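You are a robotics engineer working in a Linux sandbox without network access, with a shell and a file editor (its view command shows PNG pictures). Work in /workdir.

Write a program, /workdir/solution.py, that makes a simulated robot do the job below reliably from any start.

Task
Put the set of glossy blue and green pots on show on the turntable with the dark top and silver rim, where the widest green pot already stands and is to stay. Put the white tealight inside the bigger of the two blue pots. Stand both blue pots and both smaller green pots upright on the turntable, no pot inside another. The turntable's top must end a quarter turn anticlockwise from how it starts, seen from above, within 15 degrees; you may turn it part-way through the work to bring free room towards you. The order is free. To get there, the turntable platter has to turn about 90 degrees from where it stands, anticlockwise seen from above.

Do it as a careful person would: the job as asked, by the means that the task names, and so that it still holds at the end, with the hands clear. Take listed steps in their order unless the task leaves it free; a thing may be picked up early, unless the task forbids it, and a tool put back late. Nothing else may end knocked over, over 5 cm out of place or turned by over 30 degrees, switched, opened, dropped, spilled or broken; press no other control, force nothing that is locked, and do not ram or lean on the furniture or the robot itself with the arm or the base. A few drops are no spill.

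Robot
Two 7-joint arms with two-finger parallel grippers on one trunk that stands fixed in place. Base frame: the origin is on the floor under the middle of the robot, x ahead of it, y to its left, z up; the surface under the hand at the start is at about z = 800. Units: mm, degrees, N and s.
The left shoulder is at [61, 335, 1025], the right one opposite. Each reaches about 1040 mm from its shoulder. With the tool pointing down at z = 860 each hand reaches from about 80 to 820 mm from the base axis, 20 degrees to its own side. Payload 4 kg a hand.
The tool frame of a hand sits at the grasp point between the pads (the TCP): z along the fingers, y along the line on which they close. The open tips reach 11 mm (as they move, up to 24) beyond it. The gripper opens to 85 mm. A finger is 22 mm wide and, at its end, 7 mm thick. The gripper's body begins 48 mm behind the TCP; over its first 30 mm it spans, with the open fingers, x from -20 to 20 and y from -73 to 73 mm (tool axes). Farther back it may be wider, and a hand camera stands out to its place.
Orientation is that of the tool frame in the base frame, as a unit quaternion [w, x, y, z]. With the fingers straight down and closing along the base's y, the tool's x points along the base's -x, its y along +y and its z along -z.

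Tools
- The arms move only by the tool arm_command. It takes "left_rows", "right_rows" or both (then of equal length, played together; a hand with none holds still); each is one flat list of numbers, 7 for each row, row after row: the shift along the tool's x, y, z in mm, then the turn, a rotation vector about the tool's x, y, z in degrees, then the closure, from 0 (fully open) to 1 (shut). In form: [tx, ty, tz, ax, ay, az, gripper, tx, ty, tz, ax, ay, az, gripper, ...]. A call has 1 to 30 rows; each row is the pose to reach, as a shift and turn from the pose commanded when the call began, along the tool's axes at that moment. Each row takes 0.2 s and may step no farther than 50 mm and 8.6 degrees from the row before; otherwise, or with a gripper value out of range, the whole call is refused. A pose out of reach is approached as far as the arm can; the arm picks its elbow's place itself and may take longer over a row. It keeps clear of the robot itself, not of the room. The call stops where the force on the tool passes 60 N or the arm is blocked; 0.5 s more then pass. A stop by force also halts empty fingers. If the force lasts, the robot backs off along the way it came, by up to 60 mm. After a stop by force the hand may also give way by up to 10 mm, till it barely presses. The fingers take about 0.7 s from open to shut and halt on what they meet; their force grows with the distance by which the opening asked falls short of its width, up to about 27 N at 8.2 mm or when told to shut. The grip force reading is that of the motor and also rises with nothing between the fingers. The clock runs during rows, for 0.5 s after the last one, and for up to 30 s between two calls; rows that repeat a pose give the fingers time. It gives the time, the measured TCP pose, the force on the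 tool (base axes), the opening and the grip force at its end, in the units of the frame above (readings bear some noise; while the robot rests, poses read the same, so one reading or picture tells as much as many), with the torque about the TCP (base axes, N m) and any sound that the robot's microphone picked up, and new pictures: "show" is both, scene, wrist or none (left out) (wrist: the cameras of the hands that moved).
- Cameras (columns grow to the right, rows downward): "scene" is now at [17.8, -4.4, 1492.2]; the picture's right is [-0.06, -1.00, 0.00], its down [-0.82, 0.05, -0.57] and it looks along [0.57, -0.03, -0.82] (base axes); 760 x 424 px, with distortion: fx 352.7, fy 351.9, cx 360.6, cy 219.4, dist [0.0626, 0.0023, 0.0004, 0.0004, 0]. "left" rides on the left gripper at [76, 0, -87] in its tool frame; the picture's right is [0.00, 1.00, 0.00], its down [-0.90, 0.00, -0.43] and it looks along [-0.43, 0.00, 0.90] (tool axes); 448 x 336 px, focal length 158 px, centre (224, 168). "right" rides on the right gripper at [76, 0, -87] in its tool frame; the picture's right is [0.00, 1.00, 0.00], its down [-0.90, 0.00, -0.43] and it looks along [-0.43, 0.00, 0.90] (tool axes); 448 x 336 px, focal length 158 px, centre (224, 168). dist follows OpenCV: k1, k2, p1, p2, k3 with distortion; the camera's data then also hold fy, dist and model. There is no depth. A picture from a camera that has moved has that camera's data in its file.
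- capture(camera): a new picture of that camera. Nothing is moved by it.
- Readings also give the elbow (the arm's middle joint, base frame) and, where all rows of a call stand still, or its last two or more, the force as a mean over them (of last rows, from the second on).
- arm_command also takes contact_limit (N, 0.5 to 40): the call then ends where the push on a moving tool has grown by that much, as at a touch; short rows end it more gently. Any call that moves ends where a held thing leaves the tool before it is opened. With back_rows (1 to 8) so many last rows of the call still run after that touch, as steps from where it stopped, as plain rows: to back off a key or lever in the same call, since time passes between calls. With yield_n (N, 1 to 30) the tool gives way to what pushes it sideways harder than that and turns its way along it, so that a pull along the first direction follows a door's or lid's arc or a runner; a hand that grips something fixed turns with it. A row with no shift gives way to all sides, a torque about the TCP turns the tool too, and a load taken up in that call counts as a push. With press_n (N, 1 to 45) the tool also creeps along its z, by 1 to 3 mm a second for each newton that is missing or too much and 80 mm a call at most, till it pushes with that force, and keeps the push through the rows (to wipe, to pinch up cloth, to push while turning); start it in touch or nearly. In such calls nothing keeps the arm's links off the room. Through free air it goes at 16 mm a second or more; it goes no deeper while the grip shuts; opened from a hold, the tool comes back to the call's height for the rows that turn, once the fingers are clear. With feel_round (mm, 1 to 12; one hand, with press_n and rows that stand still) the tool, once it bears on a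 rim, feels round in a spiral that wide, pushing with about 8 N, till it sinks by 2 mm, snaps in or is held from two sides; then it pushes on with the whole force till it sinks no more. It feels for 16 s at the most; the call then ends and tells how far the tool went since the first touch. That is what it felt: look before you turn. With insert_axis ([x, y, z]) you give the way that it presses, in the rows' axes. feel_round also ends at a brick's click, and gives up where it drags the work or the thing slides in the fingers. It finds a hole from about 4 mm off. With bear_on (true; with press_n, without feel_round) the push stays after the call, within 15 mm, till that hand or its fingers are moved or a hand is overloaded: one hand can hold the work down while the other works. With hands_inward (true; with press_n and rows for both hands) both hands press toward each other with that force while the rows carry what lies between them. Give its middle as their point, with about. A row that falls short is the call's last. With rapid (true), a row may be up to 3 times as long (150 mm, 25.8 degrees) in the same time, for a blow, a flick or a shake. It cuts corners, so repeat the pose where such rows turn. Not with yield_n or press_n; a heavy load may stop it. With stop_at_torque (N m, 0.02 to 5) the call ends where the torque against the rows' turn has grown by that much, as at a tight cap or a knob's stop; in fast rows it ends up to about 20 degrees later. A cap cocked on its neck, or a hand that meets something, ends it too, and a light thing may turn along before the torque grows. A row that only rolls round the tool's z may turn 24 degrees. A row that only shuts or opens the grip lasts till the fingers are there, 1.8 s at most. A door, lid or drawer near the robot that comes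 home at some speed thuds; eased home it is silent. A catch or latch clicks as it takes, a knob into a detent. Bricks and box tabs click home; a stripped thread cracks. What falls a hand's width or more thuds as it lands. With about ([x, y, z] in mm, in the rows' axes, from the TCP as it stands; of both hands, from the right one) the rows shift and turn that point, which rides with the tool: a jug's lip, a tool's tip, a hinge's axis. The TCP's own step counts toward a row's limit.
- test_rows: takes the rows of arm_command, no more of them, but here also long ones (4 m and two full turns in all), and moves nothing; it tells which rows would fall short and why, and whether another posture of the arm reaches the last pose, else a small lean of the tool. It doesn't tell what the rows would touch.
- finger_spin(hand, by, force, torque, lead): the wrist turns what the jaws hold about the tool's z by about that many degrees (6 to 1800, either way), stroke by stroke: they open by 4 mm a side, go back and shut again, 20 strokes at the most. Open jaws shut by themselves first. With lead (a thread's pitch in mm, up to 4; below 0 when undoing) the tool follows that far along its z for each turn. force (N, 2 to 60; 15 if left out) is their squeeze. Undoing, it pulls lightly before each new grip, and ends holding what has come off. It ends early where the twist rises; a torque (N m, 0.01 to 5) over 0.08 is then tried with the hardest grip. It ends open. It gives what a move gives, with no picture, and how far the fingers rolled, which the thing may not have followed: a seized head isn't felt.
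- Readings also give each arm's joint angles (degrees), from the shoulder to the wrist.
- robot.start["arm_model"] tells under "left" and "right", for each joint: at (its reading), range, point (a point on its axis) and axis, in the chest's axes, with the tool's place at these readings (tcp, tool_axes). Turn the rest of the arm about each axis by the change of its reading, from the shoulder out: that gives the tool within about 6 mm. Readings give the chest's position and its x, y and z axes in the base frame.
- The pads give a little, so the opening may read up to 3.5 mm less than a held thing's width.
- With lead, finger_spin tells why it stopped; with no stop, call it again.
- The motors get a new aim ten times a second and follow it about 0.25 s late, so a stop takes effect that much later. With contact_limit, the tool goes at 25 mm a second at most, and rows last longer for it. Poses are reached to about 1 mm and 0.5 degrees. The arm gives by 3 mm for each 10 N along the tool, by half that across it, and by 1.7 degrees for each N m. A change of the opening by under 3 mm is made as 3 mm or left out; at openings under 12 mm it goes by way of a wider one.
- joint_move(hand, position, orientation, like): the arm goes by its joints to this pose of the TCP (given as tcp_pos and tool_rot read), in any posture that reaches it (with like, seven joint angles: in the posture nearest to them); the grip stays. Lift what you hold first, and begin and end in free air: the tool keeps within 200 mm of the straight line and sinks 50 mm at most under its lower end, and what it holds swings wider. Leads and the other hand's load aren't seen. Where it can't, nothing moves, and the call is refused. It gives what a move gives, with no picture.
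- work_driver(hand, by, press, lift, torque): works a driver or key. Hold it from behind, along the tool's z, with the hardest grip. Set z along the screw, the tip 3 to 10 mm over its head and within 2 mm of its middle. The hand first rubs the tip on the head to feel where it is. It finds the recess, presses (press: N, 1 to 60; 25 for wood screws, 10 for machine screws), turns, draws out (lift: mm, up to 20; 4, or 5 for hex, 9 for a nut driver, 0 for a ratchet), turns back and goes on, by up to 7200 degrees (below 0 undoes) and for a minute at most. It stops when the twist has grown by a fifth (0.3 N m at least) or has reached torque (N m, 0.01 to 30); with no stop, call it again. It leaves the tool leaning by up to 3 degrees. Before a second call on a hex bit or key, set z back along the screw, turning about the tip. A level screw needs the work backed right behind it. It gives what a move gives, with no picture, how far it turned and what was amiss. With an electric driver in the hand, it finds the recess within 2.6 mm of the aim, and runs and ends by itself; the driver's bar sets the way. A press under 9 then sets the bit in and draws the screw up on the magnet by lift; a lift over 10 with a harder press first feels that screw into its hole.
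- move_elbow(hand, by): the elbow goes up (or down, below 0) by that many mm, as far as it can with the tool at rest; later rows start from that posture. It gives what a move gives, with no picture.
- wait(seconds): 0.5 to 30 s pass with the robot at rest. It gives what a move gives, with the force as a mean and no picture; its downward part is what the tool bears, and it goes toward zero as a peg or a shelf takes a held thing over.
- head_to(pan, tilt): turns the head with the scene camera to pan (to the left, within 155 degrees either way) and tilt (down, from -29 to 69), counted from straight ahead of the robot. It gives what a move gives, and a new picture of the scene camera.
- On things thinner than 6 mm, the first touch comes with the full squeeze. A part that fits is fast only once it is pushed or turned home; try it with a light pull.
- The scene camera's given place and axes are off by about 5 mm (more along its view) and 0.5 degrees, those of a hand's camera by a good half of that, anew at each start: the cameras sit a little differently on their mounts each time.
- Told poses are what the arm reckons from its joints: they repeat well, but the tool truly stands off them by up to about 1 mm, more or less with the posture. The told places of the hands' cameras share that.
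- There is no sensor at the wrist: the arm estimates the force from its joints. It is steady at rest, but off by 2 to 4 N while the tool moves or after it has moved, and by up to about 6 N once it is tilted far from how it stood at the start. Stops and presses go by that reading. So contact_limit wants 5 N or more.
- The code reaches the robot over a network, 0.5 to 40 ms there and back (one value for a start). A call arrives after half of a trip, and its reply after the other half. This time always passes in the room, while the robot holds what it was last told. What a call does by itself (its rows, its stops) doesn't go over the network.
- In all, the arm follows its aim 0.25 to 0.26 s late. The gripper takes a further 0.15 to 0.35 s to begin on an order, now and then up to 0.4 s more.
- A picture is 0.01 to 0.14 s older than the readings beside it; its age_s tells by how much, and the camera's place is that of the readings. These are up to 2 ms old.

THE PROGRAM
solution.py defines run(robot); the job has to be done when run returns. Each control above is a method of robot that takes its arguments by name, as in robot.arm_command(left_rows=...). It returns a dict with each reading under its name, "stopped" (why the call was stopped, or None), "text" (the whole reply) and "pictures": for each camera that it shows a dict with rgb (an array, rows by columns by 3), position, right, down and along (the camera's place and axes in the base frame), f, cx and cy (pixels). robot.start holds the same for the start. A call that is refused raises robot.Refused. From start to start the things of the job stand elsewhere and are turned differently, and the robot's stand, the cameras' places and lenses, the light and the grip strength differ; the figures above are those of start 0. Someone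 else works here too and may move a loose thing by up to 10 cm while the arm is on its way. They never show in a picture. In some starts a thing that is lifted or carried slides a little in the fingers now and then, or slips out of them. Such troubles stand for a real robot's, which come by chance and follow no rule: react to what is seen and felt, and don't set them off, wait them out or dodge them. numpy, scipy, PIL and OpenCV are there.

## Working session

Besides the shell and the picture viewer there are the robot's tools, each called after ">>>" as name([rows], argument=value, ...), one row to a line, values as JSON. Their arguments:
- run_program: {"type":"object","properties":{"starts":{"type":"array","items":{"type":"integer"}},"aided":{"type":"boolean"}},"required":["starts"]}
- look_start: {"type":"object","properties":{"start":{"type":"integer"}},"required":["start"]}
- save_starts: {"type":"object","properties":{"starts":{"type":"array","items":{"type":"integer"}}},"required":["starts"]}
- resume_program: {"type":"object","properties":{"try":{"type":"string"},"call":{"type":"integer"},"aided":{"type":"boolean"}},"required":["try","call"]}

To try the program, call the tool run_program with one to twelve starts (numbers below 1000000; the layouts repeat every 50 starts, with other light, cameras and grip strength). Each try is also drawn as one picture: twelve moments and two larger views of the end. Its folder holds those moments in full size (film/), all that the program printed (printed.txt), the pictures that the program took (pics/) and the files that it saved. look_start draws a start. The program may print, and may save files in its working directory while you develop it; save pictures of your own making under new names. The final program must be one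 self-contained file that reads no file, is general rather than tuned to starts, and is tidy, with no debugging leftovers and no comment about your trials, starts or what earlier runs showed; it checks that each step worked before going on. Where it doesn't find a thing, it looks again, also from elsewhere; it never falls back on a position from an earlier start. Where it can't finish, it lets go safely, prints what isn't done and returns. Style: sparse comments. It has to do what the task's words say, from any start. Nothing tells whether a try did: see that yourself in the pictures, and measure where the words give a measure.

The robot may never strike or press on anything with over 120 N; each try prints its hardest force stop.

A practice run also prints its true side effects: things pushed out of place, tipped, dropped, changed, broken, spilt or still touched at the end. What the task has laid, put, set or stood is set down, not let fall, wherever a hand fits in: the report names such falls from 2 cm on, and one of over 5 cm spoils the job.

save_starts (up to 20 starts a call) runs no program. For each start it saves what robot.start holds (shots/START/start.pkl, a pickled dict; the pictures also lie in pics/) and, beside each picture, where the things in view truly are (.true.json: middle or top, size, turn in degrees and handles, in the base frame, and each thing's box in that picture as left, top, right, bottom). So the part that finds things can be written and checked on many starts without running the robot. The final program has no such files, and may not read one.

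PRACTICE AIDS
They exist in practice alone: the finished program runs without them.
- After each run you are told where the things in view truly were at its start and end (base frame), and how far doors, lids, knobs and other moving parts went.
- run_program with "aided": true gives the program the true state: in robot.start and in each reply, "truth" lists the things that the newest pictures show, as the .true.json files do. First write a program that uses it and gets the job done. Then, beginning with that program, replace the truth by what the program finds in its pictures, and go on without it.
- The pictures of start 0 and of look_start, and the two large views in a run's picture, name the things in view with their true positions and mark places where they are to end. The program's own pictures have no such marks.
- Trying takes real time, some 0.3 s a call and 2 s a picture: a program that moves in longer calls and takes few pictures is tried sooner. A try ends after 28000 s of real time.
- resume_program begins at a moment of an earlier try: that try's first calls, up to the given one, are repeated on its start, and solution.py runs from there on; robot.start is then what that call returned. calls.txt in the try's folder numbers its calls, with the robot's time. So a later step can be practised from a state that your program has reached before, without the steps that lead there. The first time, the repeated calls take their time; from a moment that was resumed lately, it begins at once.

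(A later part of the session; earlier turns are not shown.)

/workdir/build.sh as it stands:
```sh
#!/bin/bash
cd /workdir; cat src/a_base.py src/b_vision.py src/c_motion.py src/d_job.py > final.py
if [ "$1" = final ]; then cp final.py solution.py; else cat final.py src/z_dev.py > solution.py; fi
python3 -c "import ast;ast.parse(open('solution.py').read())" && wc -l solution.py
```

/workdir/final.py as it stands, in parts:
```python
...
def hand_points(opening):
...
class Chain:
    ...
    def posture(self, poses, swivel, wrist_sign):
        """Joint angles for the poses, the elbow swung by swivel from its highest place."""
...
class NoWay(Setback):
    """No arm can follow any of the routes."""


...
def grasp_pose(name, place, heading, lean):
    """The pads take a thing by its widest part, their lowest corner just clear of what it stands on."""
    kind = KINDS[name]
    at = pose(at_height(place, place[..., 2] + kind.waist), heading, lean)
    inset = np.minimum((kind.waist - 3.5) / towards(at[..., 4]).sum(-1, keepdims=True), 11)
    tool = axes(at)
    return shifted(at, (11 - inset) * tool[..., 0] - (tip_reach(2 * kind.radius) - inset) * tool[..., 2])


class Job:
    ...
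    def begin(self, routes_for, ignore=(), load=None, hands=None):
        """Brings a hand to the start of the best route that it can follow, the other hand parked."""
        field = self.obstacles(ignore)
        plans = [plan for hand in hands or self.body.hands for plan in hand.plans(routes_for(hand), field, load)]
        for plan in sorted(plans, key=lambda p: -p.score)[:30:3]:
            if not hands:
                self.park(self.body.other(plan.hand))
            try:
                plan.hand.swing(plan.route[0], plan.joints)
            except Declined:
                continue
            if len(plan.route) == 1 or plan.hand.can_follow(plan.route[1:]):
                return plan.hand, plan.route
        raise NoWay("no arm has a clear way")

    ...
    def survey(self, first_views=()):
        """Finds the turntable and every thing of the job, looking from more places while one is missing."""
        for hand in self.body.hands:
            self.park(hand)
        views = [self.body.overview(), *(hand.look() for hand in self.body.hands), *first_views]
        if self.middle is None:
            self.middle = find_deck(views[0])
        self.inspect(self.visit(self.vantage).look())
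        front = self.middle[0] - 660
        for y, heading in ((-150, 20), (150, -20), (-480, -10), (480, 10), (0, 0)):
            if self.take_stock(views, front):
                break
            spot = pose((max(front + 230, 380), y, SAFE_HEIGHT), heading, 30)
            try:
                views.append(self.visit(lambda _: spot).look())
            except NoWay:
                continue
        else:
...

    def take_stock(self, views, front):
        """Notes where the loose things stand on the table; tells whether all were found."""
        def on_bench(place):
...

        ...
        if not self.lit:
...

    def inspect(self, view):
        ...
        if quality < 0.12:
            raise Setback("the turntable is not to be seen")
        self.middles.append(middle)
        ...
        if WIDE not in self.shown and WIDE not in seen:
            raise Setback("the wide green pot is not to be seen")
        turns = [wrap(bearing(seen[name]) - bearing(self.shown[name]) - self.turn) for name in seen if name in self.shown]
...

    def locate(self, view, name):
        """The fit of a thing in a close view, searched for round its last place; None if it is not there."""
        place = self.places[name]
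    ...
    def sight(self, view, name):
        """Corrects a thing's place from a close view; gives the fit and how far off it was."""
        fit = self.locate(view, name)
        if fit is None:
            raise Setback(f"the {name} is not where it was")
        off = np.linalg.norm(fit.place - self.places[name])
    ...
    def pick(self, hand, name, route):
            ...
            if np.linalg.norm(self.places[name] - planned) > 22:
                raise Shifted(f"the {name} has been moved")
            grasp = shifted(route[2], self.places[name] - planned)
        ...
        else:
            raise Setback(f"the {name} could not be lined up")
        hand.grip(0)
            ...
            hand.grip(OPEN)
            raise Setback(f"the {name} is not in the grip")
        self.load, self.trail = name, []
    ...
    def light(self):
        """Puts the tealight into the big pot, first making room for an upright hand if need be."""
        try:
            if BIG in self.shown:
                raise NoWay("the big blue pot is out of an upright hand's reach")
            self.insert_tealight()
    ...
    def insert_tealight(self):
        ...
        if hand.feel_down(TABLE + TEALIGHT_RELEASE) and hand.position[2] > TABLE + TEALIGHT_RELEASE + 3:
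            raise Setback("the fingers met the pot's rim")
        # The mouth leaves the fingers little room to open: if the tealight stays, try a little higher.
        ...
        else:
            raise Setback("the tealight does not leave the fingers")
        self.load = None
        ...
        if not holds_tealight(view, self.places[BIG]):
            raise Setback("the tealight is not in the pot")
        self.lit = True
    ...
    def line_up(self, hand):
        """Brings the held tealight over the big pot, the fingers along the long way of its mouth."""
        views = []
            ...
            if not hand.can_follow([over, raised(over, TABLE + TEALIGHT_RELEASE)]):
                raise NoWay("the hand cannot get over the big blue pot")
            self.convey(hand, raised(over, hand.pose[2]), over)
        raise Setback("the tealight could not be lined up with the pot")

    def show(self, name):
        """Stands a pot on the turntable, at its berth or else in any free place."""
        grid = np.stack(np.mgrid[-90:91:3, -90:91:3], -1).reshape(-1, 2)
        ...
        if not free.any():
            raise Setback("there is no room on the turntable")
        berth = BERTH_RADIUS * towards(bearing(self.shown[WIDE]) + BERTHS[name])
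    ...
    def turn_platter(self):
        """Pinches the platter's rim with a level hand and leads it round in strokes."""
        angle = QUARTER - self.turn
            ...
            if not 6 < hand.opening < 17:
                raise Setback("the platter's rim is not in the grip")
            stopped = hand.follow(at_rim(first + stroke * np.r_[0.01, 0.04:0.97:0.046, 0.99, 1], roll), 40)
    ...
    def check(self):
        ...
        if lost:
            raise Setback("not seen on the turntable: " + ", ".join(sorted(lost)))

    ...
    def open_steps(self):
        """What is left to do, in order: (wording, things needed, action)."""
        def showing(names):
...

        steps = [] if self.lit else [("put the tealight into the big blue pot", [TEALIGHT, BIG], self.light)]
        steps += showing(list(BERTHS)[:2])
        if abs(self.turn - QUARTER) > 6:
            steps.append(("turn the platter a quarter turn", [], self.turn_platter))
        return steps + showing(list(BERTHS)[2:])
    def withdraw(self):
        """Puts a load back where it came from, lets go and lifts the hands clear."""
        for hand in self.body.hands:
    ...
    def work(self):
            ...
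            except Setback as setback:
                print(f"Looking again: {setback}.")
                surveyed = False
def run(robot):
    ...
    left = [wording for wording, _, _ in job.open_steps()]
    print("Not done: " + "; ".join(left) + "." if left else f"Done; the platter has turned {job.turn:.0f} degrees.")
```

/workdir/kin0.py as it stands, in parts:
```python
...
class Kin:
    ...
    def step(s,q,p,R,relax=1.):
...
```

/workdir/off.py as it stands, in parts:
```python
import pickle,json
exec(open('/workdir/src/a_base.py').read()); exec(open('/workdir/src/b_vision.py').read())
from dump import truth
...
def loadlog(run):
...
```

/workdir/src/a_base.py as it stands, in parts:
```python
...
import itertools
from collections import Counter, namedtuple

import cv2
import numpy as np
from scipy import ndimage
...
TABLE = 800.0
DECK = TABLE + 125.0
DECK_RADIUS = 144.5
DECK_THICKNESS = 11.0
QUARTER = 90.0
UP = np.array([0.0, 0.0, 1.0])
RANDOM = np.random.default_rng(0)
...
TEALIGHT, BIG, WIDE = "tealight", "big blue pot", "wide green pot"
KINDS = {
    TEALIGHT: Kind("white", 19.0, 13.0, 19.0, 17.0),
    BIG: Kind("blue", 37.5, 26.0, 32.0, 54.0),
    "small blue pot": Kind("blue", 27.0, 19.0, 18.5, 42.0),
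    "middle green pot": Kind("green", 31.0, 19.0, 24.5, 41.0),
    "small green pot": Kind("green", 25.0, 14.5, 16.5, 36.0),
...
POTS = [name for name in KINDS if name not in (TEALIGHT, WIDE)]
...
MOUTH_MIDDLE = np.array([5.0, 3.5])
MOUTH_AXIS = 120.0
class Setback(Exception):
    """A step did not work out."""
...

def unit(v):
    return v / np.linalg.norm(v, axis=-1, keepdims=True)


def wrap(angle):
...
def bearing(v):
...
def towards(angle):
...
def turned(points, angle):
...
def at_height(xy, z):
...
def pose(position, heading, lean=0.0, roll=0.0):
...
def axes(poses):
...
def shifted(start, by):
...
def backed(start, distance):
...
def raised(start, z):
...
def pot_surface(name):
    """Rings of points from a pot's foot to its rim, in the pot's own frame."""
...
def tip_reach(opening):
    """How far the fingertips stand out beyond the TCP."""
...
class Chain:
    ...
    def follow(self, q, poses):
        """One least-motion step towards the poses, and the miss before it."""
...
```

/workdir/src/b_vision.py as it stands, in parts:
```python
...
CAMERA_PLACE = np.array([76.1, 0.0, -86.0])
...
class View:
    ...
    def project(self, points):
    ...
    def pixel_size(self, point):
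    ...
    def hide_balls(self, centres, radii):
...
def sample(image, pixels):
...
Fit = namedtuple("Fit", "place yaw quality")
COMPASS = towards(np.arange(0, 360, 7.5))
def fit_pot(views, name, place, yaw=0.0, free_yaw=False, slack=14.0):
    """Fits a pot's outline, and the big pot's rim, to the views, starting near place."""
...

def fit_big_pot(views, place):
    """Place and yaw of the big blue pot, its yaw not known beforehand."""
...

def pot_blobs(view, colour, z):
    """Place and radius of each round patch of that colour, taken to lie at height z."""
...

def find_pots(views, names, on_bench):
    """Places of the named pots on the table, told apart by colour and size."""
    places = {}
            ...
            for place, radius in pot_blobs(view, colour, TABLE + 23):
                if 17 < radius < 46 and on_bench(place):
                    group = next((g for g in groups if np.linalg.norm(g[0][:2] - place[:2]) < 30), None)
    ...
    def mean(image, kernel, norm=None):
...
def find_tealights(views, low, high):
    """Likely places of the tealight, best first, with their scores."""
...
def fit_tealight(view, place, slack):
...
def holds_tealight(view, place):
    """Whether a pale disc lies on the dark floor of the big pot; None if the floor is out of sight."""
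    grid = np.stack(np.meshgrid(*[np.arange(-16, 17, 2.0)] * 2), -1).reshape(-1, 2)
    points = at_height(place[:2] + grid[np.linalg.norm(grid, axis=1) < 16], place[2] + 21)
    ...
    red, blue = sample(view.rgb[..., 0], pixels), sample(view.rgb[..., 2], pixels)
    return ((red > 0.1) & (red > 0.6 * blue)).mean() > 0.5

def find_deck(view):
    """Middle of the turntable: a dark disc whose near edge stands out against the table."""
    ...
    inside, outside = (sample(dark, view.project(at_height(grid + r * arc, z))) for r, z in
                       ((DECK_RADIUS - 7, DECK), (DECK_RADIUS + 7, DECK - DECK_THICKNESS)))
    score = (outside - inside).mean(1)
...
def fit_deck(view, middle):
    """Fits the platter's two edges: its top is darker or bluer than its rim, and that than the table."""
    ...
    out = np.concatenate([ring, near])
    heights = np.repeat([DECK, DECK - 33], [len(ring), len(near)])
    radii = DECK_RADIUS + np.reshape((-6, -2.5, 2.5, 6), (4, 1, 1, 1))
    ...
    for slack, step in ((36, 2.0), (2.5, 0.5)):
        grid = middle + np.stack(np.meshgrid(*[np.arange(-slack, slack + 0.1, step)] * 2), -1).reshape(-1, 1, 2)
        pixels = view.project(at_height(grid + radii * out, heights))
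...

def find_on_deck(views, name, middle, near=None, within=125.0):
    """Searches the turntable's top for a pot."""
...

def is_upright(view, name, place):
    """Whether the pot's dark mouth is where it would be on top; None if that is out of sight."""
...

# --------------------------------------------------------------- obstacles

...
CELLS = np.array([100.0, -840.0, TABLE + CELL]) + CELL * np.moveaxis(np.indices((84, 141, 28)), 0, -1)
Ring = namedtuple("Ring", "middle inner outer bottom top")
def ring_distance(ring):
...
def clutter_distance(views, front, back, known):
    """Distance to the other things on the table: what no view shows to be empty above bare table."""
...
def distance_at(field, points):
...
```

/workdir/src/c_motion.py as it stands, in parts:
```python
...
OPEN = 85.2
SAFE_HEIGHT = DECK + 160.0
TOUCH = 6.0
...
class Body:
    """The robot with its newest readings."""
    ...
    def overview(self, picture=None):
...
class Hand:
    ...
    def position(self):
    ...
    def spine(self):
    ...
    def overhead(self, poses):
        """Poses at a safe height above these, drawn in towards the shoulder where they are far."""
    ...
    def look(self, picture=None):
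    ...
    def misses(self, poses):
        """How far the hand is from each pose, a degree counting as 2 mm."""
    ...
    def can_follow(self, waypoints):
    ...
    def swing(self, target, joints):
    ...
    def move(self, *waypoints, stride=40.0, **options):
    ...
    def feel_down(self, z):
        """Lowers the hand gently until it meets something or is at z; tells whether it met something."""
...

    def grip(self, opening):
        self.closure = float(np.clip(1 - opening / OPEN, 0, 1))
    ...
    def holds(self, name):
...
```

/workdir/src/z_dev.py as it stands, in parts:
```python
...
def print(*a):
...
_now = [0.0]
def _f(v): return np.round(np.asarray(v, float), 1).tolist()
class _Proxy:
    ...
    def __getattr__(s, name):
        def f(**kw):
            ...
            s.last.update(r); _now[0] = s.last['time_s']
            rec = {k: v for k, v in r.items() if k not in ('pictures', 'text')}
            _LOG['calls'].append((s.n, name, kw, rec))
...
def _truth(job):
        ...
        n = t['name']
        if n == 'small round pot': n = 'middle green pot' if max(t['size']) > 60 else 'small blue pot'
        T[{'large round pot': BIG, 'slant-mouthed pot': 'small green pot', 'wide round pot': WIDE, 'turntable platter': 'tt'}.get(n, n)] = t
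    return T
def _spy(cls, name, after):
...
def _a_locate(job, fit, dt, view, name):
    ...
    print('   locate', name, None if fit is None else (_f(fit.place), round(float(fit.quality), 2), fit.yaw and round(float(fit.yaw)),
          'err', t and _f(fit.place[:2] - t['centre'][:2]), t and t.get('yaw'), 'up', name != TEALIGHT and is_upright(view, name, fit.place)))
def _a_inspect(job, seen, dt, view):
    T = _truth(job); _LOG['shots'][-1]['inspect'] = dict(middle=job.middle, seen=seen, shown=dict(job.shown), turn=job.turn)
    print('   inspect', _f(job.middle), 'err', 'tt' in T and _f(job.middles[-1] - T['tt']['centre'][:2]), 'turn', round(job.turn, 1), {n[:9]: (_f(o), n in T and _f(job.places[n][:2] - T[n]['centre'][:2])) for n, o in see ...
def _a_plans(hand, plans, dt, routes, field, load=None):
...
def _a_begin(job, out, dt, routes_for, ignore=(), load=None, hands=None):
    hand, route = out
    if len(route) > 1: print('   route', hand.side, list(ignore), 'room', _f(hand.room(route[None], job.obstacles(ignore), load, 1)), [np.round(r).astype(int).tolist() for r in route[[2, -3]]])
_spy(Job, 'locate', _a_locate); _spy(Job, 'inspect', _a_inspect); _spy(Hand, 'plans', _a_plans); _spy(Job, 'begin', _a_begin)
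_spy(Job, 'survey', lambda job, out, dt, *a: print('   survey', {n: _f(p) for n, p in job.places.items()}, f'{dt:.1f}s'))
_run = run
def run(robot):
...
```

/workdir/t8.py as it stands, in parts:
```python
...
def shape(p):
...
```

```bash
cd /workdir; cp -r src src_012; python3 - <<'EOF'
import re
a=open('src/a_base.py').read()
a=a.replace("DECK_THICKNESS = 11.0\n","DECK_THICKNESS = 11.0\nRIM_DEPTH = 32.0\n")
open('src/a_base.py','w').write(a)
b=open('src/b_vision.py').read()
b=b.replace("[DECK, DECK - 33]","[DECK, DECK - RIM_DEPTH]")
old=b[b.index("def fit_big_pot"):b.index("def pot_blobs")]
new='''def fit_big_pot(view, place):
    """Place and yaw of the big blue pot; no yaw if its rim does not show."""
    rough = fit_pot([view], BIG, place, None)
    fits = [fit_pot([view], BIG, rough.place, yaw, True, 7.0) for yaw in range(0, 360, 24)]
    best = max(fits, key=lambda fit: fit.quality)
    return best if best.quality > 0.65 else rough


'''
b=b.replace(old,new)
old=b[b.index("def find_on_deck"):b.index("# --------------------------------------------------------------- obstacles")]
new='''def find_on_deck(view, name, middle, near, taken):
    """Searches the turntable's top for a pot, near a place or all over, but not where others stand."""
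    kind = KINDS[name]
    centre, within = (middle, 135) if near is None else (near[:2], 25)
    grid = centre + square(within, 5.0)
    free = length(grid - middle) < DECK_RADIUS - 0.4 * kind.radius
    for other, place in taken.items():
        free &= length(grid - place[:2]) > kind.radius + KINDS[other].radius - 15
    grid, centre = at_height(grid[free], DECK), at_height(centre, DECK)
    if not len(grid):
        return Fit(centre, None, 0.0)
    body, tint = pot_surface(name).reshape(-1, 3), view.tint[kind.colour]
    pixels = view.project(body[np.argmax(view.project(body + centre) @ COMPASS.T, 0)] + grid[:, None])
    gap = COMPASS * (1 + 3.5 / max(view.pixel_size(centre), 0.3))
    score = np.maximum(sample(tint, pixels - gap) - sample(tint, pixels + gap), 0) * sample(view.clear, pixels)
    return fit_pot([view], name, grid[np.argmax(score.mean(1))], None, slack=8.0)


def mouth_glaze(view, name, place):
    """How strong the glaze shows where the mouth should be, against the belly; None if out of sight."""
    kind = KINDS[name]
    disc = np.concatenate([r * kind.mouth * COMPASS for r in (0.25, 0.5)])
    mouth = view.project(at_height(place[:2] + disc, place[2] + kind.height - 4))
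    body = view.project(pot_surface(name).reshape(-1, 3) + place)
    body = body.mean(0) + 0.9 * (body - body.mean(0))
    mouth, body = (p[sample(view.clear, p) > 0.99] for p in (mouth, body))
    if min(len(mouth), len(body)) < 50:
        return None
    glaze = view.rgb[..., 1 if kind.colour == "green" else 2] - view.rgb.min(2)
    return np.percentile(sample(glaze, mouth), 70) / max(np.percentile(sample(glaze, body), 75), 0.01)


'''
b=b.replace(old,new)
b=b.replace("grid = np.stack(np.meshgrid(*[np.arange(-16, 17, 2.0)] * 2), -1).reshape(-1, 2)","grid = square(16, 2.0)")
b=b.replace("grid = middle + np.stack(np.meshgrid(*[np.arange(-slack, slack + 0.1, step)] * 2), -1).reshape(-1, 1, 2)","grid = middle + square(slack, step)[:, None]")
b=b.replace("((DECK_RADIUS - 7, DECK), (DECK_RADIUS + 7, DECK - DECK_THICKNESS))","((DECK_RADIUS - 7, DECK), (DECK_RADIUS + 7, DECK - DECK_THICKNESS))")
b=b.replace("return ((red > 0.1) & (red > 0.6 * blue)).mean() > 0.5","return bool(((red > 0.1) & (red > 0.6 * blue)).mean() > 0.5)")
open('src/b_vision.py','w').write(b)
a=open('src/a_base.py').read()
a=a.replace('''def unit(v):
    return v / np.linalg.norm(v, axis=-1, keepdims=True)
''','''def length(v):
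    return np.linalg.norm(v, axis=-1)


def unit(v):
    return v / length(v)[..., None]


def square(half, step):
    return np.stack(np.meshgrid(*[np.arange(-half, half + step / 2, step)] * 2), -1).reshape(-1, 2)
''')
open('src/a_base.py','w').write(a)
c=open('src/c_motion.py').read()
c=c.replace('''    def grip(self, opening):''','''    def lower(self, z):
        """Lowers the load until it bears on something, which should be with the hand at about z."""
        if self.pose[2] > z + 25:
            self.follow([raised(self.pose, z + 20)], 5, contact_limit=1.5 * TOUCH)
        for _ in range(4):
            before = self.position[2]
            self.feel_down(z - 8)
            if self.position[2] < z + 3 or self.position[2] > before - 4:
                break

    def grip(self, opening):''')
open('src/c_motion.py','w').write(c)
EOF
cat > src/d_job.py <<'EOF'


# --------------------------------------------------------------------- job

# Where each pot is to stand: degrees round the platter from the wide pot.
BERTHS = {BIG: 251.0, "middle green pot": 186.0, "small blue pot": 126.0, "small green pot": 68.0}
BERTH_RADIUS = 86.0
BENCH_DEPTH = 660.0
TEALIGHT_GRASP = 31.0
TEALIGHT_RELEASE = 66.0
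SAMPLES = 6000
ATTEMPTS = 8


class NoWay(Setback):
    """No arm can follow any of the routes."""


class Changed(Setback):
    """A thing is not as the route was laid for."""


def anywhere(low, high):
    return RANDOM.uniform(low, high, SAMPLES)


def grasp_pose(name, place, heading, lean):
    """The pads take a thing by its widest part, their lowest corner just clear of what it stands on."""
    kind = KINDS[name]
    at = pose(at_height(place, place[..., 2] + kind.waist), heading, lean)
    inset = np.minimum((kind.waist - 3.5) / np.abs(towards(at[..., 4])).sum(-1, keepdims=True), 11)
    tool = axes(at)
    return shifted(at, (11 - inset) * tool[..., 0] - (tip_reach(2 * kind.radius) - inset) * tool[..., 2])


def foot_under(name, grasp, z):
    return at_height(grasp[:3] - grasp_pose(name, np.zeros(3), *grasp[3:5])[:3], z)


class Job:
    """places holds where things stand; shown, the pots on the platter, in its frame at the start."""

    def __init__(self, robot):
        self.body = Body(robot)
        self.places, self.shown, self.upright = {}, {}, {}
        self.middles, self.decoys, self.trail = [], [], []
        self.middle = self.load = None
        self.clutter = np.full(CELLS.shape[:3], 200.0)
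        self.turn, self.lit = 0.0, False

    @property
    def front(self):
        return self.middle[0] - BENCH_DEPTH

    def on_deck(self, offsets):
        return at_height(self.middle + turned(offsets, self.turn), DECK)

    # ---- planning

    def rings(self, ignore=()):
        rings = [Ring(place, 0, KINDS[name].radius + 1, place[2], place[2] + KINDS[name].height)
                 for name, place in self.places.items() if name not in ignore]
        if self.middle is not None:
            rings.append(Ring(self.middle, 0, 96, TABLE, TABLE + 45))
            if "platter" not in ignore:
                rings += [Ring(self.middle, 0, DECK_RADIUS, DECK - 26, DECK - 22),
                          Ring(self.middle, DECK_RADIUS, DECK_RADIUS + 4, DECK - DECK_THICKNESS, DECK)]
        return rings

    def obstacles(self, ignore=()):
        return np.min([self.clutter] + [ring_distance(ring) for ring in self.rings(ignore)], 0)

    def deck_room(self, name, spots):
        """The gap that the pot would leave to the others on the turntable, at each spot."""
        gaps = [length(spots - self.places[other]) - KINDS[other].radius for other in self.shown if other != name]
        return np.min(gaps, 0) - KINDS[name].radius

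    def begin(self, routes_for, ignore=(), load=None, hands=None):
        """Brings a hand to the start of the best route that it can follow, the other hand parked."""
        field = self.obstacles(ignore)
        plans = [plan for hand in hands or self.body.hands for plan in hand.plans(routes_for(hand), field, load)]
        for plan in sorted(plans, key=lambda p: -p.score)[:30:3]:
            if not hands:
                self.park(self.body.other(plan.hand))
            try:
                plan.hand.swing(plan.route[0], plan.joints)
            except Declined:
                continue
            if len(plan.route) == 1 or plan.hand.can_follow(plan.route[1:]):
                return plan.hand, plan.route
        raise NoWay("no arm has a clear way")

    def visit(self, pose_for, hands=None):
        return self.begin(lambda hand: np.tile(pose_for(hand), (25, 1, 1)), hands=hands)[0]

    def park(self, hand):
        side = np.sign(hand.chain.shoulder[1])
        spot = pose((330, 620 * side, SAFE_HEIGHT + 80), 10 * side, 25)
        if hand.misses(spot) > 15:
            self.visit(lambda _: spot, [hand])
            hand.rest = hand.spine

    def vantage(self, hand):
        heading = hand.outward(self.middle)
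        return pose(at_height(self.middle - 235 * towards(heading), SAFE_HEIGHT), heading, 45)

    # ---- looking

    def survey(self, first_views):
        """Finds the turntable and every thing of the job, looking from more places while one is missing."""
        for hand in self.body.hands:
            self.park(hand)
        views = [self.body.overview(), *(hand.look() for hand in self.body.hands), *first_views]
        if not self.middles:
            self.middle = find_deck(views[0])
        self.inspect(self.visit(self.vantage).look(), [WIDE])
        if WIDE not in self.shown and WIDE not in self.tour([WIDE]):
            raise Setback("the wide green pot is not to be seen")
        lookouts = [(-150, 20), (150, -20), (-480, -10), (480, 10), (0, 0)]
        while not self.take_stock(views) and lookouts:
            y, heading = lookouts.pop(0)
            spot = pose((max(self.front + 230, 380), y, SAFE_HEIGHT), heading, 30)
            with suppress(NoWay):
                views.append(self.visit(lambda _: spot).look())
        self.clutter = clutter_distance(views, self.front + 15, self.middle[0] + 150, self.rings())
        if missing := [name for name in POTS if name not in self.places]:
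            self.tour(missing)
        if BIG in self.places and not self.lit and (self.decoys or TEALIGHT not in self.places):
            self.peek(BIG)

    def take_stock(self, views):
        """Notes where the loose things stand on the table; tells whether all were found."""
        low, high = (self.front - 20, -760), (self.middle[0] - 150, 760)

        def misled(place):
            return sum(length(place - decoy) < 35 for decoy in self.decoys)

        self.places = {name: self.places[name] for name in self.shown}
        self.places.update(find_pots(views, [name for name in POTS if name not in self.shown], low, high))
        if not self.lit:
            likely = [place for place, score in find_tealights(views, low, high)
                      if score > 0.25 and all(length(place - pot) > 35 for pot in self.places.values())]
            if likely:
                self.places[TEALIGHT] = min(likely, key=misled)
            if not likely or misled(self.places[TEALIGHT]):
                return False
        return all(name in self.places for name in POTS)

    def tour(self, missing=()):
        """Looks at the turntable from both sides; gives the pots that were seen."""
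        seen = set()
        for hand in self.body.hands:
            self.park(self.body.other(hand))
            seen.update(self.inspect(self.visit(self.vantage, [hand]).look(), missing))
        return seen

    def inspect(self, view, missing=()):
        """Measures the turntable's place and looks over its top; gives the pots that were seen."""
        middle, quality = fit_deck(view, self.middle)
        if quality < 0.18:
            self.middles = []
            raise Setback("the turntable is not to be seen")
        self.middles = [middle] + [old for old in self.middles if length(old - middle) < 15]
        self.middle = np.median(self.middles, 0)
        return self.spot_pots(view, missing)

    def spot_pots(self, view, missing=()):
        """Finds the pots on the turntable, and its turn where two or more of them agree on that."""
        searches = [(name, self.on_deck(offset), 0.45) for name, offset in self.shown.items()]
        searches += [(name, None, 0.55) for name in (*self.shown, *missing)]
        seen = {}
        for name, near, least in searches:
            if name not in seen:
                fit = find_on_deck(view, name, self.middle, near, seen)
                if fit.quality >= least:
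                    seen[name] = fit.place
        offsets = {name: place[:2] - self.middle for name, place in seen.items()}
        known = [name for name in seen if name in self.shown]

        def turn_of(names):
            total = sum(complex(*offsets[n]) * complex(*turned(self.shown[n], self.turn)).conjugate() for n in names)
            return self.turn + np.angle(total, deg=True)

        def agreeing(turn):
            return [name for name in known if length(turned(self.shown[name], turn) - offsets[name]) < 14]

        steady = max((agreeing(turn) for turn in (self.turn, *(turn_of([name]) for name in known))), key=len)
        if len(steady) > 1:
            self.turn = turn_of(steady)
        for name in set(seen) - set(agreeing(self.turn)):
            self.shown[name] = turned(offsets[name], -self.turn)
            self.upright.pop(name, None)
        self.places.update({name: self.on_deck(offset) for name, offset in self.shown.items()})
        return seen

    def locate(self, view, name):
        """The fit of a thing in a close view, searched for round its last place; None if it is not there."""
        place = self.places[name]
        if name == TEALIGHT:
            fits = (fit_tealight(view, place, slack) for slack in (20, 130))
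            return next((fit for fit in fits if fit.quality >= 0.45), None)

        def fit_near(near):
            return fit_big_pot(view, near) if name == BIG else fit_pot([view], name, near, None)

        best = fit_near(place)
        if best.quality < 0.55:
            others = [p for other, p in self.places.items() if other != name]
            for blob, _ in pot_blobs(view, KINDS[name].colour, place[2] + KINDS[name].waist):
                blob = at_height(blob, place[2])
                if length(blob - place) < 150 and all(length(blob - p) > 35 for p in others):
                    best = max(best, fit_near(blob), key=lambda fit: fit.quality)
        return best if best.quality >= 0.55 else None

    def sight(self, view, name):
        """Corrects a thing's place from a close view; gives the fit and how far off it was."""
        fit = self.locate(view, name)
        if fit is None:
            raise Setback(f"the {name} is not where it was")
        off = length(fit.place - self.places[name])
        self.places[name] = fit.place
        if fit.place[2] == DECK:
            self.shown[name] = turned(fit.place[:2] - self.middle, -self.turn)
        return fit, off

    def examine(self, view, name):
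        """Notes whether a pot is upright and whether the tealight is in it; tells whether that is news."""
        before = self.upright.get(name, True), self.lit
        holding = holds_tealight(view, self.places[name]) if name == BIG else None
        glaze = mouth_glaze(view, name, self.places[name])
        if holding is not None:
            self.lit = holding
        if holding or glaze is not None:
            self.upright[name] = bool(holding or glaze < 0.77)
        if self.lit:
            self.places.pop(TEALIGHT, None)
        return before != (self.upright.get(name, True), self.lit)

    def peek(self, name):
        """Looks into a pot from above."""
        place = self.places[name]

        def routes_for(hand):
            heading, lean = hand.outward(place) + anywhere(-60, 60), anywhere(10, 45)
            camera = at_height(place[:2] - 55 * towards(heading), place[2] + 290)
            at = pose(camera, heading, lean)
            return shifted(at, -axes(at) @ CAMERA_PLACE)[:200, None]

        view = self.begin(routes_for)[0].look()
        self.sight(view, name)
        self.examine(view, name)

    # ---- handling

    def pick(self, hand, name, route):
        planned = self.places[name]
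        hand.move(route[1])
        view = hand.look()
        if name == TEALIGHT and self.locate(view, name) is None:
            self.decoys.append(planned)
        for attempt in range(6):
            _, off = self.sight(view, name)
            if length(self.places[name] - planned) > 22:
                raise Changed(f"the {name} has been moved")
            grasp = shifted(route[2], self.places[name] - planned)
            if attempt and off < 3.5:
                hand.move(grasp, stride=5, contact_limit=1.5 * TOUCH)
                view = hand.look()
                if self.sight(view, name)[1] < 6:
                    break
            hand.move(backed(grasp, 55))
            view = hand.look()
        else:
            raise Setback(f"the {name} could not be lined up")
        if name != TEALIGHT and self.examine(view, name):
            raise Changed(f"the {name} is not as it was")
        hand.grip(0)
        if not hand.holds(name):
            hand.grip(OPEN)
            raise Setback(f"the {name} is not in the grip")
        self.load, self.trail = name, []
        self.shown.pop(name, None)
        self.upright.pop(name, None)

    def convey(self, hand, *waypoints):
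        for waypoint in waypoints:
            self.trail.append(hand.pose)
            stopped = hand.follow([waypoint], 30)
            if stopped or not hand.holds(self.load):
                raise Setback(stopped or f"the {self.load} has slipped")

    def carry(self, name, leans, endings_for):
        """Picks a thing up and takes it to the start of an ending; gives the hand and that ending."""
        start = self.places[name]

        def routes_for(hand):
            grasp = grasp_pose(name, start, hand.outward(start) + anywhere(-170, 170), anywhere(*leans))
            hover, lift = backed(grasp, 90), shifted(grasp, RANDOM.choice([80, 80, 200], (SAMPLES, 1)) * UP)
            return np.stack([hand.overhead(hover), hover, grasp, lift, *endings_for(hand, grasp)], 1)

        hand, route = self.begin(routes_for, [name], (2, KINDS[name].radius))
        self.pick(hand, name, route)
        self.convey(hand, raised(hand.pose, route[3, 2]), route[4])
        return hand, route[4:]

    def set_down(self, hand, release, z):
        name = self.load
        self.trail.append(hand.pose)
        hand.lower(release[2])
        if not hand.holds(name):
            raise Setback(f"the {name} has slipped")
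        if hand.position[2] > release[2] + 16:
            raise Setback(f"something is in the way of the {name}")
        self.let_go(hand)
        self.places[name] = foot_under(name, release, z)

    def let_go(self, hand):
        hand.grip(hand.opening + 15)
        self.load = None
        hand.move(backed(hand.pose, 65), stride=20)
        hand.grip(OPEN)

    # ---- the steps

    def put_aside(self, name):
        """Moves a thing to a free part of the table that both arms reach.

        An overturned pot is tipped past its side on the way, so that it rocks on to its foot.
        """
        kind, tipping = KINDS[name], self.upright.get(name) is False
        width = 330 if tipping else 200
        spots = at_height(np.c_[anywhere(max(self.front + 130, 330), 500), anywhere(-width, width)], TABLE)
        room = distance_at(self.obstacles(), spots + 24 * UP)
        spots = spots[room >= min(np.percentile(room, 80), kind.radius + 75)]

        def endings_for(hand, grasp):
            spot = RANDOM.choice(spots, SAMPLES)
            if tipping:
                release = grasp_pose(name, spot + (kind.radius - kind.waist) * UP, grasp[:, 3] + anywhere(-180, 180), -47)
            else:
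                release = grasp_pose(name, spot, hand.outward(spot) + anywhere(-45, 45), grasp[:, 4])
            back = backed(release, 65)
            return shifted(release, 80 * UP), release, back, hand.overhead(back)

        leans = (58, 61) if tipping else (28, 60) if name in self.shown else (15, 45)
        hand, (_, release, _, leave) = self.carry(name, leans, endings_for)
        self.set_down(hand, release, TABLE)
        if not tipping:
            self.sight(hand.look(), name)
        hand.move(leave)
        if tipping:
            self.peek(name)

    def light(self):
        """Puts the tealight into the big pot, first making room for an upright hand if need be."""
        try:
            if BIG in self.shown:
                raise NoWay("the big blue pot is out of an upright hand's reach")
            self.insert_tealight()
        except NoWay:
            self.withdraw()
            self.put_aside(max((TEALIGHT, BIG), key=lambda name: length(self.places[name] - (420, 0, TABLE))))

    def insert_tealight(self):
        tealight, pot = self.places[TEALIGHT], self.places[BIG]

        def routes_for(hand):
            grasp = pose(tealight + TEALIGHT_GRASP * UP, hand.outward(tealight) + anywhere(-120, 120))
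            inside = pose(pot + TEALIGHT_RELEASE * UP, hand.outward(pot) + anywhere(-40, 40))
            hover, over = raised(grasp, TABLE + 110), raised(inside, TABLE + 110)
            aside = shifted(over, -65 * towards(over[:, 3]))
            return np.stack([hand.overhead(hover), hover, grasp, hover, aside, over, inside, over], 1)

        hand, route = self.begin(routes_for, [TEALIGHT, BIG], (2, KINDS[TEALIGHT].radius))
        self.pick(hand, TEALIGHT, route)
        self.convey(hand, raised(hand.pose, route[3, 2]), route[4])
        aside = self.line_up(hand)
        self.trail.append(hand.pose)
        if hand.feel_down(TABLE + TEALIGHT_RELEASE) and hand.position[2] > TABLE + TEALIGHT_RELEASE + 3:
            raise Setback("the fingers met the pot's rim")
        # The mouth leaves the fingers little room to open: if the tealight stays, try a little higher.
        for spread in (4.2, 6.0, 9.0):
            hand.grip(hand.opening + spread)
            hand.grip(24)
            if hand.opening < 31:
                break
            hand.grip(0)
            hand.move(shifted(hand.pose, 5 * UP))
        else:
            raise Setback("the tealight does not leave the fingers")
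        self.load = None
        hand.move(raised(hand.pose, aside[2]), stride=12)
        hand.grip(OPEN)
        hand.move(aside)
        view = hand.look()
        self.sight(view, BIG)
        self.examine(view, BIG)
        if not self.lit:
            raise Setback("the tealight is not in the pot")

    def line_up(self, hand):
        """Brings the held tealight over the big pot, the fingers along the long way of its mouth."""
        views = []
        for attempt in range(7):
            view = hand.look()
            view.hide_balls(hand.position[None] + 22 * hand.tool[:, 2], 22.0)
            fit, off = self.sight(view, BIG)
            if attempt == 0 and self.examine(view, BIG) or fit.yaw is None:
                raise Changed("the big blue pot is not as it was")
            views = [*views[-2:], view] if off < 4 else [view]
            if len(views) > 1:
                fit = fit_pot(views, BIG, fit.place, fit.yaw, True, 6.0)
            outward = hand.outward(fit.place)
            heading = hand.pose[3] + wrap(2 * (fit.yaw + MOUTH_AXIS + 90 - hand.pose[3])) / 2
            if abs(heading - outward) > 125:
                heading -= 180 * np.sign(heading - outward)
            over = pose(at_height(fit.place[:2] + turned(MOUTH_MIDDLE, fit.yaw), TABLE + 98), heading)
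            if len(views) > 1 and length(over[:3] - hand.position) < 3 and abs(heading - hand.pose[3]) < 8:
                self.convey(hand, over)
                return shifted(raised(over, TABLE + 110), -65 * towards(heading))
            if not hand.can_follow([over, raised(over, TABLE + TEALIGHT_RELEASE)]):
                raise NoWay("the hand cannot get over the big blue pot")
            self.convey(hand, raised(over, hand.pose[2]), over)
        raise Setback("the tealight could not be lined up with the pot")

    def show(self, name):
        """Stands a pot on the turntable, at its berth or else in any free place."""
        offsets = square(90, 3.0)
        offsets = offsets[(length(offsets) <= BERTH_RADIUS + 2) & (self.deck_room(name, self.on_deck(offsets)) > 14)]
        if not len(offsets):
            raise Setback("there is no room on the turntable")
        berth = BERTH_RADIUS * towards(bearing(self.shown[WIDE]) + BERTHS[name])
        spots = self.on_deck(offsets[np.argsort(length(offsets - berth))])

        def endings_for(spots, hand, grasp):
            spot = RANDOM.choice(spots, SAMPLES)
            release = grasp_pose(name, spot, hand.outward(spot) + anywhere(-45, 45), grasp[:, 4])
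            over, way, offset = shifted(release, 62 * UP), towards(release[:, 3]), spot[:, :2] - self.middle
            along = (way * offset).sum(1)
            via = shifted(over, -way * (along + np.sqrt(along ** 2 + 215 ** 2 - length(offset) ** 2))[:, None])
            return via, over, release, backed(release, 65), np.tile(self.vantage(hand), (SAMPLES, 1))

        try:
            hand, ending = self.carry(name, (28, 60), partial(endings_for, spots[:1]))
        except NoWay:
            hand, ending = self.carry(name, (28, 60), partial(endings_for, spots))
        _, over, release, _, leave = ending
        view = hand.look()
        view.hide_balls(backed(hand.pose, -9)[None, :3], KINDS[name].radius + 8)
        self.spot_pots(view)
        if (self.deck_room(name, foot_under(name, release, DECK)) < 5
                or hand.room(ending[None], self.obstacles([name]), (0, KINDS[name].radius), 1) < 0):
            raise Changed(f"the place for the {name} is no longer free")
        self.convey(hand, over)
        self.set_down(hand, release, DECK)
        view = hand.look()
        self.sight(view, name)
        self.examine(view, name)
        hand.move(leave)
        self.inspect(hand.look())

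    def turn_platter(self):
        """Pinches the platter's rim with a level hand and leads it round in strokes."""
        angle = wrap(QUARTER - self.turn)
        count = int(abs(angle) / 50) + 1
        stroke = angle / count

        def at_rim(where, roll, gap=0.0, z=DECK - 6):
            return pose(at_height(self.middle + (DECK_RADIUS + 3 + gap) * towards(where), z), where - 180, 90, roll)

        def routes_for(_):
            first, roll = anywhere(150, 210) - stroke / 2, RANDOM.choice([-90, 90], SAMPLES)
            arc = [at_rim(first + t * stroke, roll) for t in (0, 0.5, 1)]
            stops = [at_rim(first, roll, 60), *arc, at_rim(first + stroke, roll, 60)] * count
            routes = np.stack([at_rim(first, roll, 130, SAFE_HEIGHT + 40), at_rim(first, roll, 60, DECK + 40), *stops,
                               at_rim(first + stroke, roll, 130, SAFE_HEIGHT + 40)], 1)
            free = np.ones(SAMPLES, bool)
            for k, (name, offset) in itertools.product(range(count), self.shown.items()):
                tip = (DECK_RADIUS - 20) * towards(first - self.turn - k * stroke)
                free &= length(tip - offset) > KINDS[name].radius + 18
            return routes[free]

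        hand, route = self.begin(routes_for, ["platter", *self.shown])
        first, roll = route[2, 3] + 180, route[2, 5]
        hand.grip(48)
        hand.move(route[1])
        for _ in range(count):
            hand.move(at_rim(first, roll, 60), at_rim(first, roll, 35))
            hand.move(at_rim(first, roll), stride=5, contact_limit=1.5 * TOUCH)
            hand.grip(0)
            if not 6 < hand.opening < 17:
                raise Setback("the platter's rim is not in the grip")
            stopped = hand.follow(at_rim(first + stroke * np.r_[0.01, 0.04:0.97:0.046, 0.99, 1], roll), 40)
            self.turn += hand.pose[3] + 180 - first
            hand.grip(48)
            if stopped:
                raise Setback(stopped)
            hand.move(at_rim(first + stroke, roll, 60), stride=20)
        hand.move(route[-1])
        hand.grip(OPEN)
        self.inspect(self.visit(self.vantage).look())

    def check(self):
        """A pot that shows on the turntable from neither side is searched for anew."""
        lost = set(self.shown) - self.tour() - {WIDE}
        for name in lost:
            del self.shown[name], self.places[name]
        if lost:
            raise Setback("not seen on the turntable: " + ", ".join(sorted(lost)))

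    # ---- the whole

    def open_steps(self):
        """What is left to do, in order: (wording, things needed, action)."""
        def steps_for(names, wording, action):
            return [(wording.format(name), [name], partial(action, name)) for name in names]

        def showing(names):
            unshown = [name for name in names if name not in self.shown or length(self.shown[name]) > DECK_RADIUS - 25]
            return steps_for(unshown, "stand the {} on the turntable", self.show)

        steps = steps_for([name for name in POTS if name in self.shown and name not in self.upright],
                          "look into the {}", self.peek)
        steps += steps_for([name for name in POTS if self.upright.get(name) is False],
                           "set the {} upright", self.put_aside)
        if not self.lit:
            steps.append(("put the tealight into the big blue pot", [TEALIGHT, BIG], self.light))
        steps += showing(list(BERTHS)[:2])
        if abs(wrap(self.turn - QUARTER)) > 6:
            steps.append(("turn the platter a quarter turn", [], self.turn_platter))
        return steps + showing(list(BERTHS)[2:])

    def withdraw(self):
        """Puts a load back where it came from, lets go and lifts the hands clear."""
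        for hand in self.body.hands:
            if hand.pose is None or hand.position[2] > SAFE_HEIGHT - 10 and hand.closure == 0:
                continue
            if self.load and hand.closure == 1:
                hand.grip(0)
                if hand.opening > 8:
                    hand.follow([*self.trail[:0:-1], shifted(self.trail[0], 45 * UP)], 30)
                    hand.lower(self.trail[0][2])
                self.load = None
            if hand.closure == 1:
                hand.grip(hand.opening + 20)
            hand.follow([backed(hand.pose, 60)], 20)
            hand.grip(OPEN)
            hand.follow([hand.overhead(hand.pose)], 40)

    def work(self):
        pictures = self.body.readings["pictures"]
        first_views = [self.body.overview(pictures["scene"]), *(h.look(pictures[h.side]) for h in self.body.hands)]
        tries, surveyed, checked = Counter(), False, False
        while tries["setback"] < 4 * ATTEMPTS:
            try:
                self.withdraw()
                if not surveyed:
                    self.survey(() if tries else first_views)
                    surveyed = True
                steps = [step for step in self.open_steps() if tries[step[0]] < ATTEMPTS]
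                if steps:
                    wording, needed, action = steps[0]
                    tries[wording] += 1
                    checked = False
                    if missing := [name for name in needed if name not in self.places]:
                        raise Setback(f"the {missing[0]} was not found")
                    action()
                elif checked:
                    return
                else:
                    self.check()
                    checked = True
            except Setback as setback:
                print(f"Looking again: {setback}.")
                tries["setback"] += 1
                surveyed &= isinstance(setback, Changed)


def run(robot):
    job = Job(robot)
    try:
        job.work()
    finally:
        with suppress(Setback):
            job.withdraw()
            for hand in job.body.hands:
                job.park(hand)
    left = [wording for wording, _, _ in job.open_steps()]
    print("Not done: " + "; ".join(left) + "." if left else f"Done; the platter has turned {job.turn:.0f} degrees.")
EOF
python3 - <<'EOF'
a=open('/workdir/src/a_base.py').read()
a=a.replace("from collections import Counter, namedtuple\n","from collections import Counter, namedtuple\nfrom contextlib import suppress\nfrom functools import partial\n")
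open('/workdir/src/a_base.py','w').write(a)
b=open('/workdir/src/b_vision.py').read()
b=b.replace('''def find_pots(views, names, on_bench):
    """Places of the named pots on the table, told apart by colour and size."""''','''def find_pots(views, names, low, high):
    """Places of the named pots on that part of the table, told apart by colour and size."""''')
b=b.replace("if 17 < radius < 46 and on_bench(place):","if 17 < radius < 46 and (place[:2] > low).all() and (place[:2] < high).all():")
open('/workdir/src/b_vision.py','w').write(b)
z=open('/workdir/src/z_dev.py').read()
z=z.replace("is_upright(view, name, fit.place)","_f(mouth_glaze(view, name, fit.place) or -1)")
z=z.replace("def _f(v): return np.round(np.asarray(v, float), 1).tolist()","def _f(v, k=1): return np.round(np.asarray(v, float), k).tolist()").replace("or -1)","or -1, 2)")
z=z.replace("def _a_inspect(job, seen, dt, view):","def _a_inspect(job, seen, dt, view, missing=()):").replace("job.middles[-1]","job.middles[0]").replace("(_f(o), n in T and _f(job.places[n][:2] - T[n]['centre'][:2]))","n in T and _f(o[:2] - T[n]['centre'][:2], 0)")
z=z.replace("_spy(Job, 'inspect', _a_inspect)","_spy(Job, 'spot_pots', _a_inspect)")
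z=z.replace("_run = run","""_fod = find_on_deck
def find_on_deck(view, name, middle, near, taken):
    fit = _fod(view, name, middle, near, taken)
    if near is None or fit.quality < 0.62: print('   deckfit', name, near is None and 'all', _f(fit.place), _f(fit.quality, 2))
    return fit
_run = run""")
open('/workdir/src/z_dev.py','w').write(z)
EOF
sed -i 's/is_upright/mouth_glaze/' t17.py; ./build.sh
```

```text
1543 solution.py
```

```bash
cd /workdir; python3 - <<'EOF'
d=open('src/d_job.py').read()
d=d.replace('''            camera = at_height(place[:2] - 55 * towards(heading), place[2] + 290)
            at = pose(camera, heading, lean)
            return shifted(at, -axes(at) @ CAMERA_PLACE)[:200, None]

        view = self.begin(routes_for)[0].look()
        self.sight(view, name)
        self.examine(view, name)
''','''            camera = pose(at_height(place[:2] - 45 * towards(heading), place[2] + 250), heading, lean)
            close = shifted(camera, -axes(camera) @ CAMERA_PLACE)
            return np.stack([hand.overhead(close), close], 1)[:300]

        hand, route = self.begin(routes_for)
        hand.move(route[1])
        view = hand.look()
        hand.move(route[0])
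        self.sight(view, name)
        self.examine(view, name)
''')
d=d.replace('''        view = hand.look()
        self.sight(view, BIG)
        self.examine(view, BIG)
        if not self.lit:''','''        view = hand.look()
        hand.move(hand.overhead(aside))
        self.sight(view, BIG)
        self.examine(view, BIG)
        if not self.lit:''')
open('src/d_job.py','w').write(d)
z=open('src/z_dev.py').read()
z=z.replace("for r in route[[2, -3]]]","for r in (route[[2, -3]] if len(route) > 2 else route)]")
open('src/z_dev.py','w').write(z)
EOF
./build.sh; cat > t21.py <<'EOF'
import sys,time
exec(open('off.py').read())
exec(open('src/c_motion.py').read()); exec(open('src/d_job.py').read())
L=loadlog('012_start5')
class R: start=L['start']
job=Job(R)
for h in job.body.hands:
    s=np.sign(h.chain.shoulder[1]); sp=pose((330,620*s,SAFE_HEIGHT+80),10*s,25); h.rest=h.chain.spine(h.chain.posture(sp[None],np.zeros(1),1)[0])[0]
job.middle=np.array([830.,50])
def begin(routes_for,ignore=(),load=None,hands=None):
    field=job.obstacles(ignore)
    P=[h.plans(routes_for(h),field,load) for h in job.body.hands]
    print([len(p) for p in P],end=' ')
    P=sum(P,[])
    if P:
        b=max(P,key=lambda p:p.score); print(round(b.score),b.hand.side,[np.round(r).astype(int).tolist() for r in b.route[[2,-3] if len(b.route)>2 else [1]]],'low',[(r[:3]+hand_points(60)@axes(r).T)[:,2].min().round() for r in b.route[[2,-3]]] if len(b.route)>2 else '')
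    else: print()
    raise NoWay
job.begin=begin
for xy in ((423,-225),(230,-340),(230,0),(560,400),(600,0),(250,500)):
  for name in ('small green pot',BIG):
    job.places={name:np.array([*xy,800.])}; job.upright={name:False}
    print(xy,end=' ')
    with suppress(NoWay): job.put_aside(name)
  with suppress(NoWay): job.peek(name)
for o in ((-86,0),(86,0),(0,120),(125,0)):
    name='small blue pot'; job.shown={name:np.array(o,float)}; job.places={name:job.on_deck(np.array(o,float))}; job.upright={name:False}
    print(o,end=' ')
    with suppress(NoWay): job.put_aside(name)
    with suppress(NoWay): job.peek(name)
EOF
python3 t21.py
```

```text
1547 solution.py
(423, -225) [120, 96] 43 right [[425, -234, 823, 104, 61, 0], [487, 73, 831, 185, -47, 0]] low [np.float64(804.0), np.float64(811.0)]
(423, -225) [120, 109] 43 right [[424, -228, 828, 103, 60, 0], [459, 211, 840, 207, -47, 0]] low [np.float64(809.0), np.float64(819.0)]
[120, 120] 51 right [[394, -318, 948, 73, 15, 0]] low 
(230, -340) [100, 82] 40 left [[233, -331, 823, -107, 59, 0], [481, -49, 831, -178, -47, 0]] low [np.float64(805.0), np.float64(811.0)]
(230, -340) [72, 84] 40 left [[232, -338, 828, -134, 58, 0], [470, 196, 840, -127, -47, 0]] low [np.float64(809.0), np.float64(819.0)]
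[120, 60] 50 left [[286, -276, 943, -131, 21, 0]] low 
(230, 0) [37, 68] 44 right [[237, -6, 823, 139, 59, 0], [344, 278, 831, 247, -47, 0]] low [np.float64(805.0), np.float64(811.0)]
(230, 0) [70, 61] 46 right [[233, -1, 828, 150, 61, 0], [443, -271, 840, 116, -47, 0]] low [np.float64(809.0), np.float64(819.0)]
[120, 120] 51 right [[278, -77, 945, 122, 18, 0]] low 
(560, 400) [120, 120] 44 left [[558, 391, 823, 75, 60, 0], [352, -108, 831, 68, -47, 0]] low [np.float64(805.0), np.float64(811.0)]
(560, 400) [120, 120] 45 left [[559, 402, 828, -59, 59, 0], [460, 82, 840, -134, -47, 0]] low [np.float64(809.0), np.float64(819.0)]
[120, 120] 51 left [[492, 478, 951, -49, 11, 0]] low 
(600, 0) [120, 120] 45 right [[592, 4, 823, -25, 59, 0], [410, -29, 831, -58, -47, 0]] low [np.float64(805.0), np.float64(811.0)]
(600, 0) [120, 120] 45 right [[597, 1, 828, -24, 59, 0], [429, 30, 840, -92, -47, 0]] low [np.float64(809.0), np.float64(819.0)]
[120, 120] 51 right [[601, -102, 950, 90, 12, 0]] low 
(250, 500) [67, 70] 41 left [[257, 495, 823, 143, 60, 0], [451, 227, 831, 101, -47, 0]] low [np.float64(804.0), np.float64(811.0)]
(250, 500) [60, 53] 40 left [[252, 498, 828, 136, 60, 0], [406, -54, 840, 59, -47, 0]] low [np.float64(809.0), np.float64(819.0)]
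[120, 120] 50 right [[261, 447, 936, 102, 37, 0]] low 
(-86, 0) [120, 120] 44 right [[737, 51, 949, -4, 58, 0], [335, -111, 833, -44, -47, 0]] low [np.float64(929.0), np.float64(812.0)]
[120, 120] 51 left [[708, 93, 1061, -50, 36, 0]] low 
(86, 0) [120, 120] 44 left [[909, 52, 948, -13, 58, 0], [415, 140, 833, 64, -47, 0]] low [np.float64(929.0), np.float64(812.0)]
[51, 0] 49 left [[878, 61, 1060, -16, 44, 0]] low 
(0, 120) [120, 120] 35 left [[823, 172, 948, -19, 60, 0], [434, 182, 833, 72, -47, 0]] low [np.float64(930.0), np.float64(812.0)]
[120, 6] 51 left [[780, 214, 1062, -42, 30, 0]] low 
(125, 0) [120, 25] 28 left [[948, 50, 948, -2, 61, 0], [458, 296, 833, -112, -47, 0]] low [np.float64(930.0), np.float64(812.0)]
[0, 0] 
```

```bash
cd /workdir; sed -i 's/anywhere(-60, 60), anywhere(10, 45)/anywhere(-60, 60), anywhere(10, 60)/' src/d_job.py; ./build.sh; python3 t21.py | tail -3
```

```text
1547 solution.py
[120, 120] 51 left [[796, 200, 1060, -42, 41, 0]] low 
(125, 0) [120, 30] 25 left [[948, 52, 948, -18, 60, 0], [346, 62, 833, 63, -47, 0]] low [np.float64(930.0), np.float64(812.0)]
[82, 0] 49 left [[939, 56, 1064, -20, 56, 0]] low 
```

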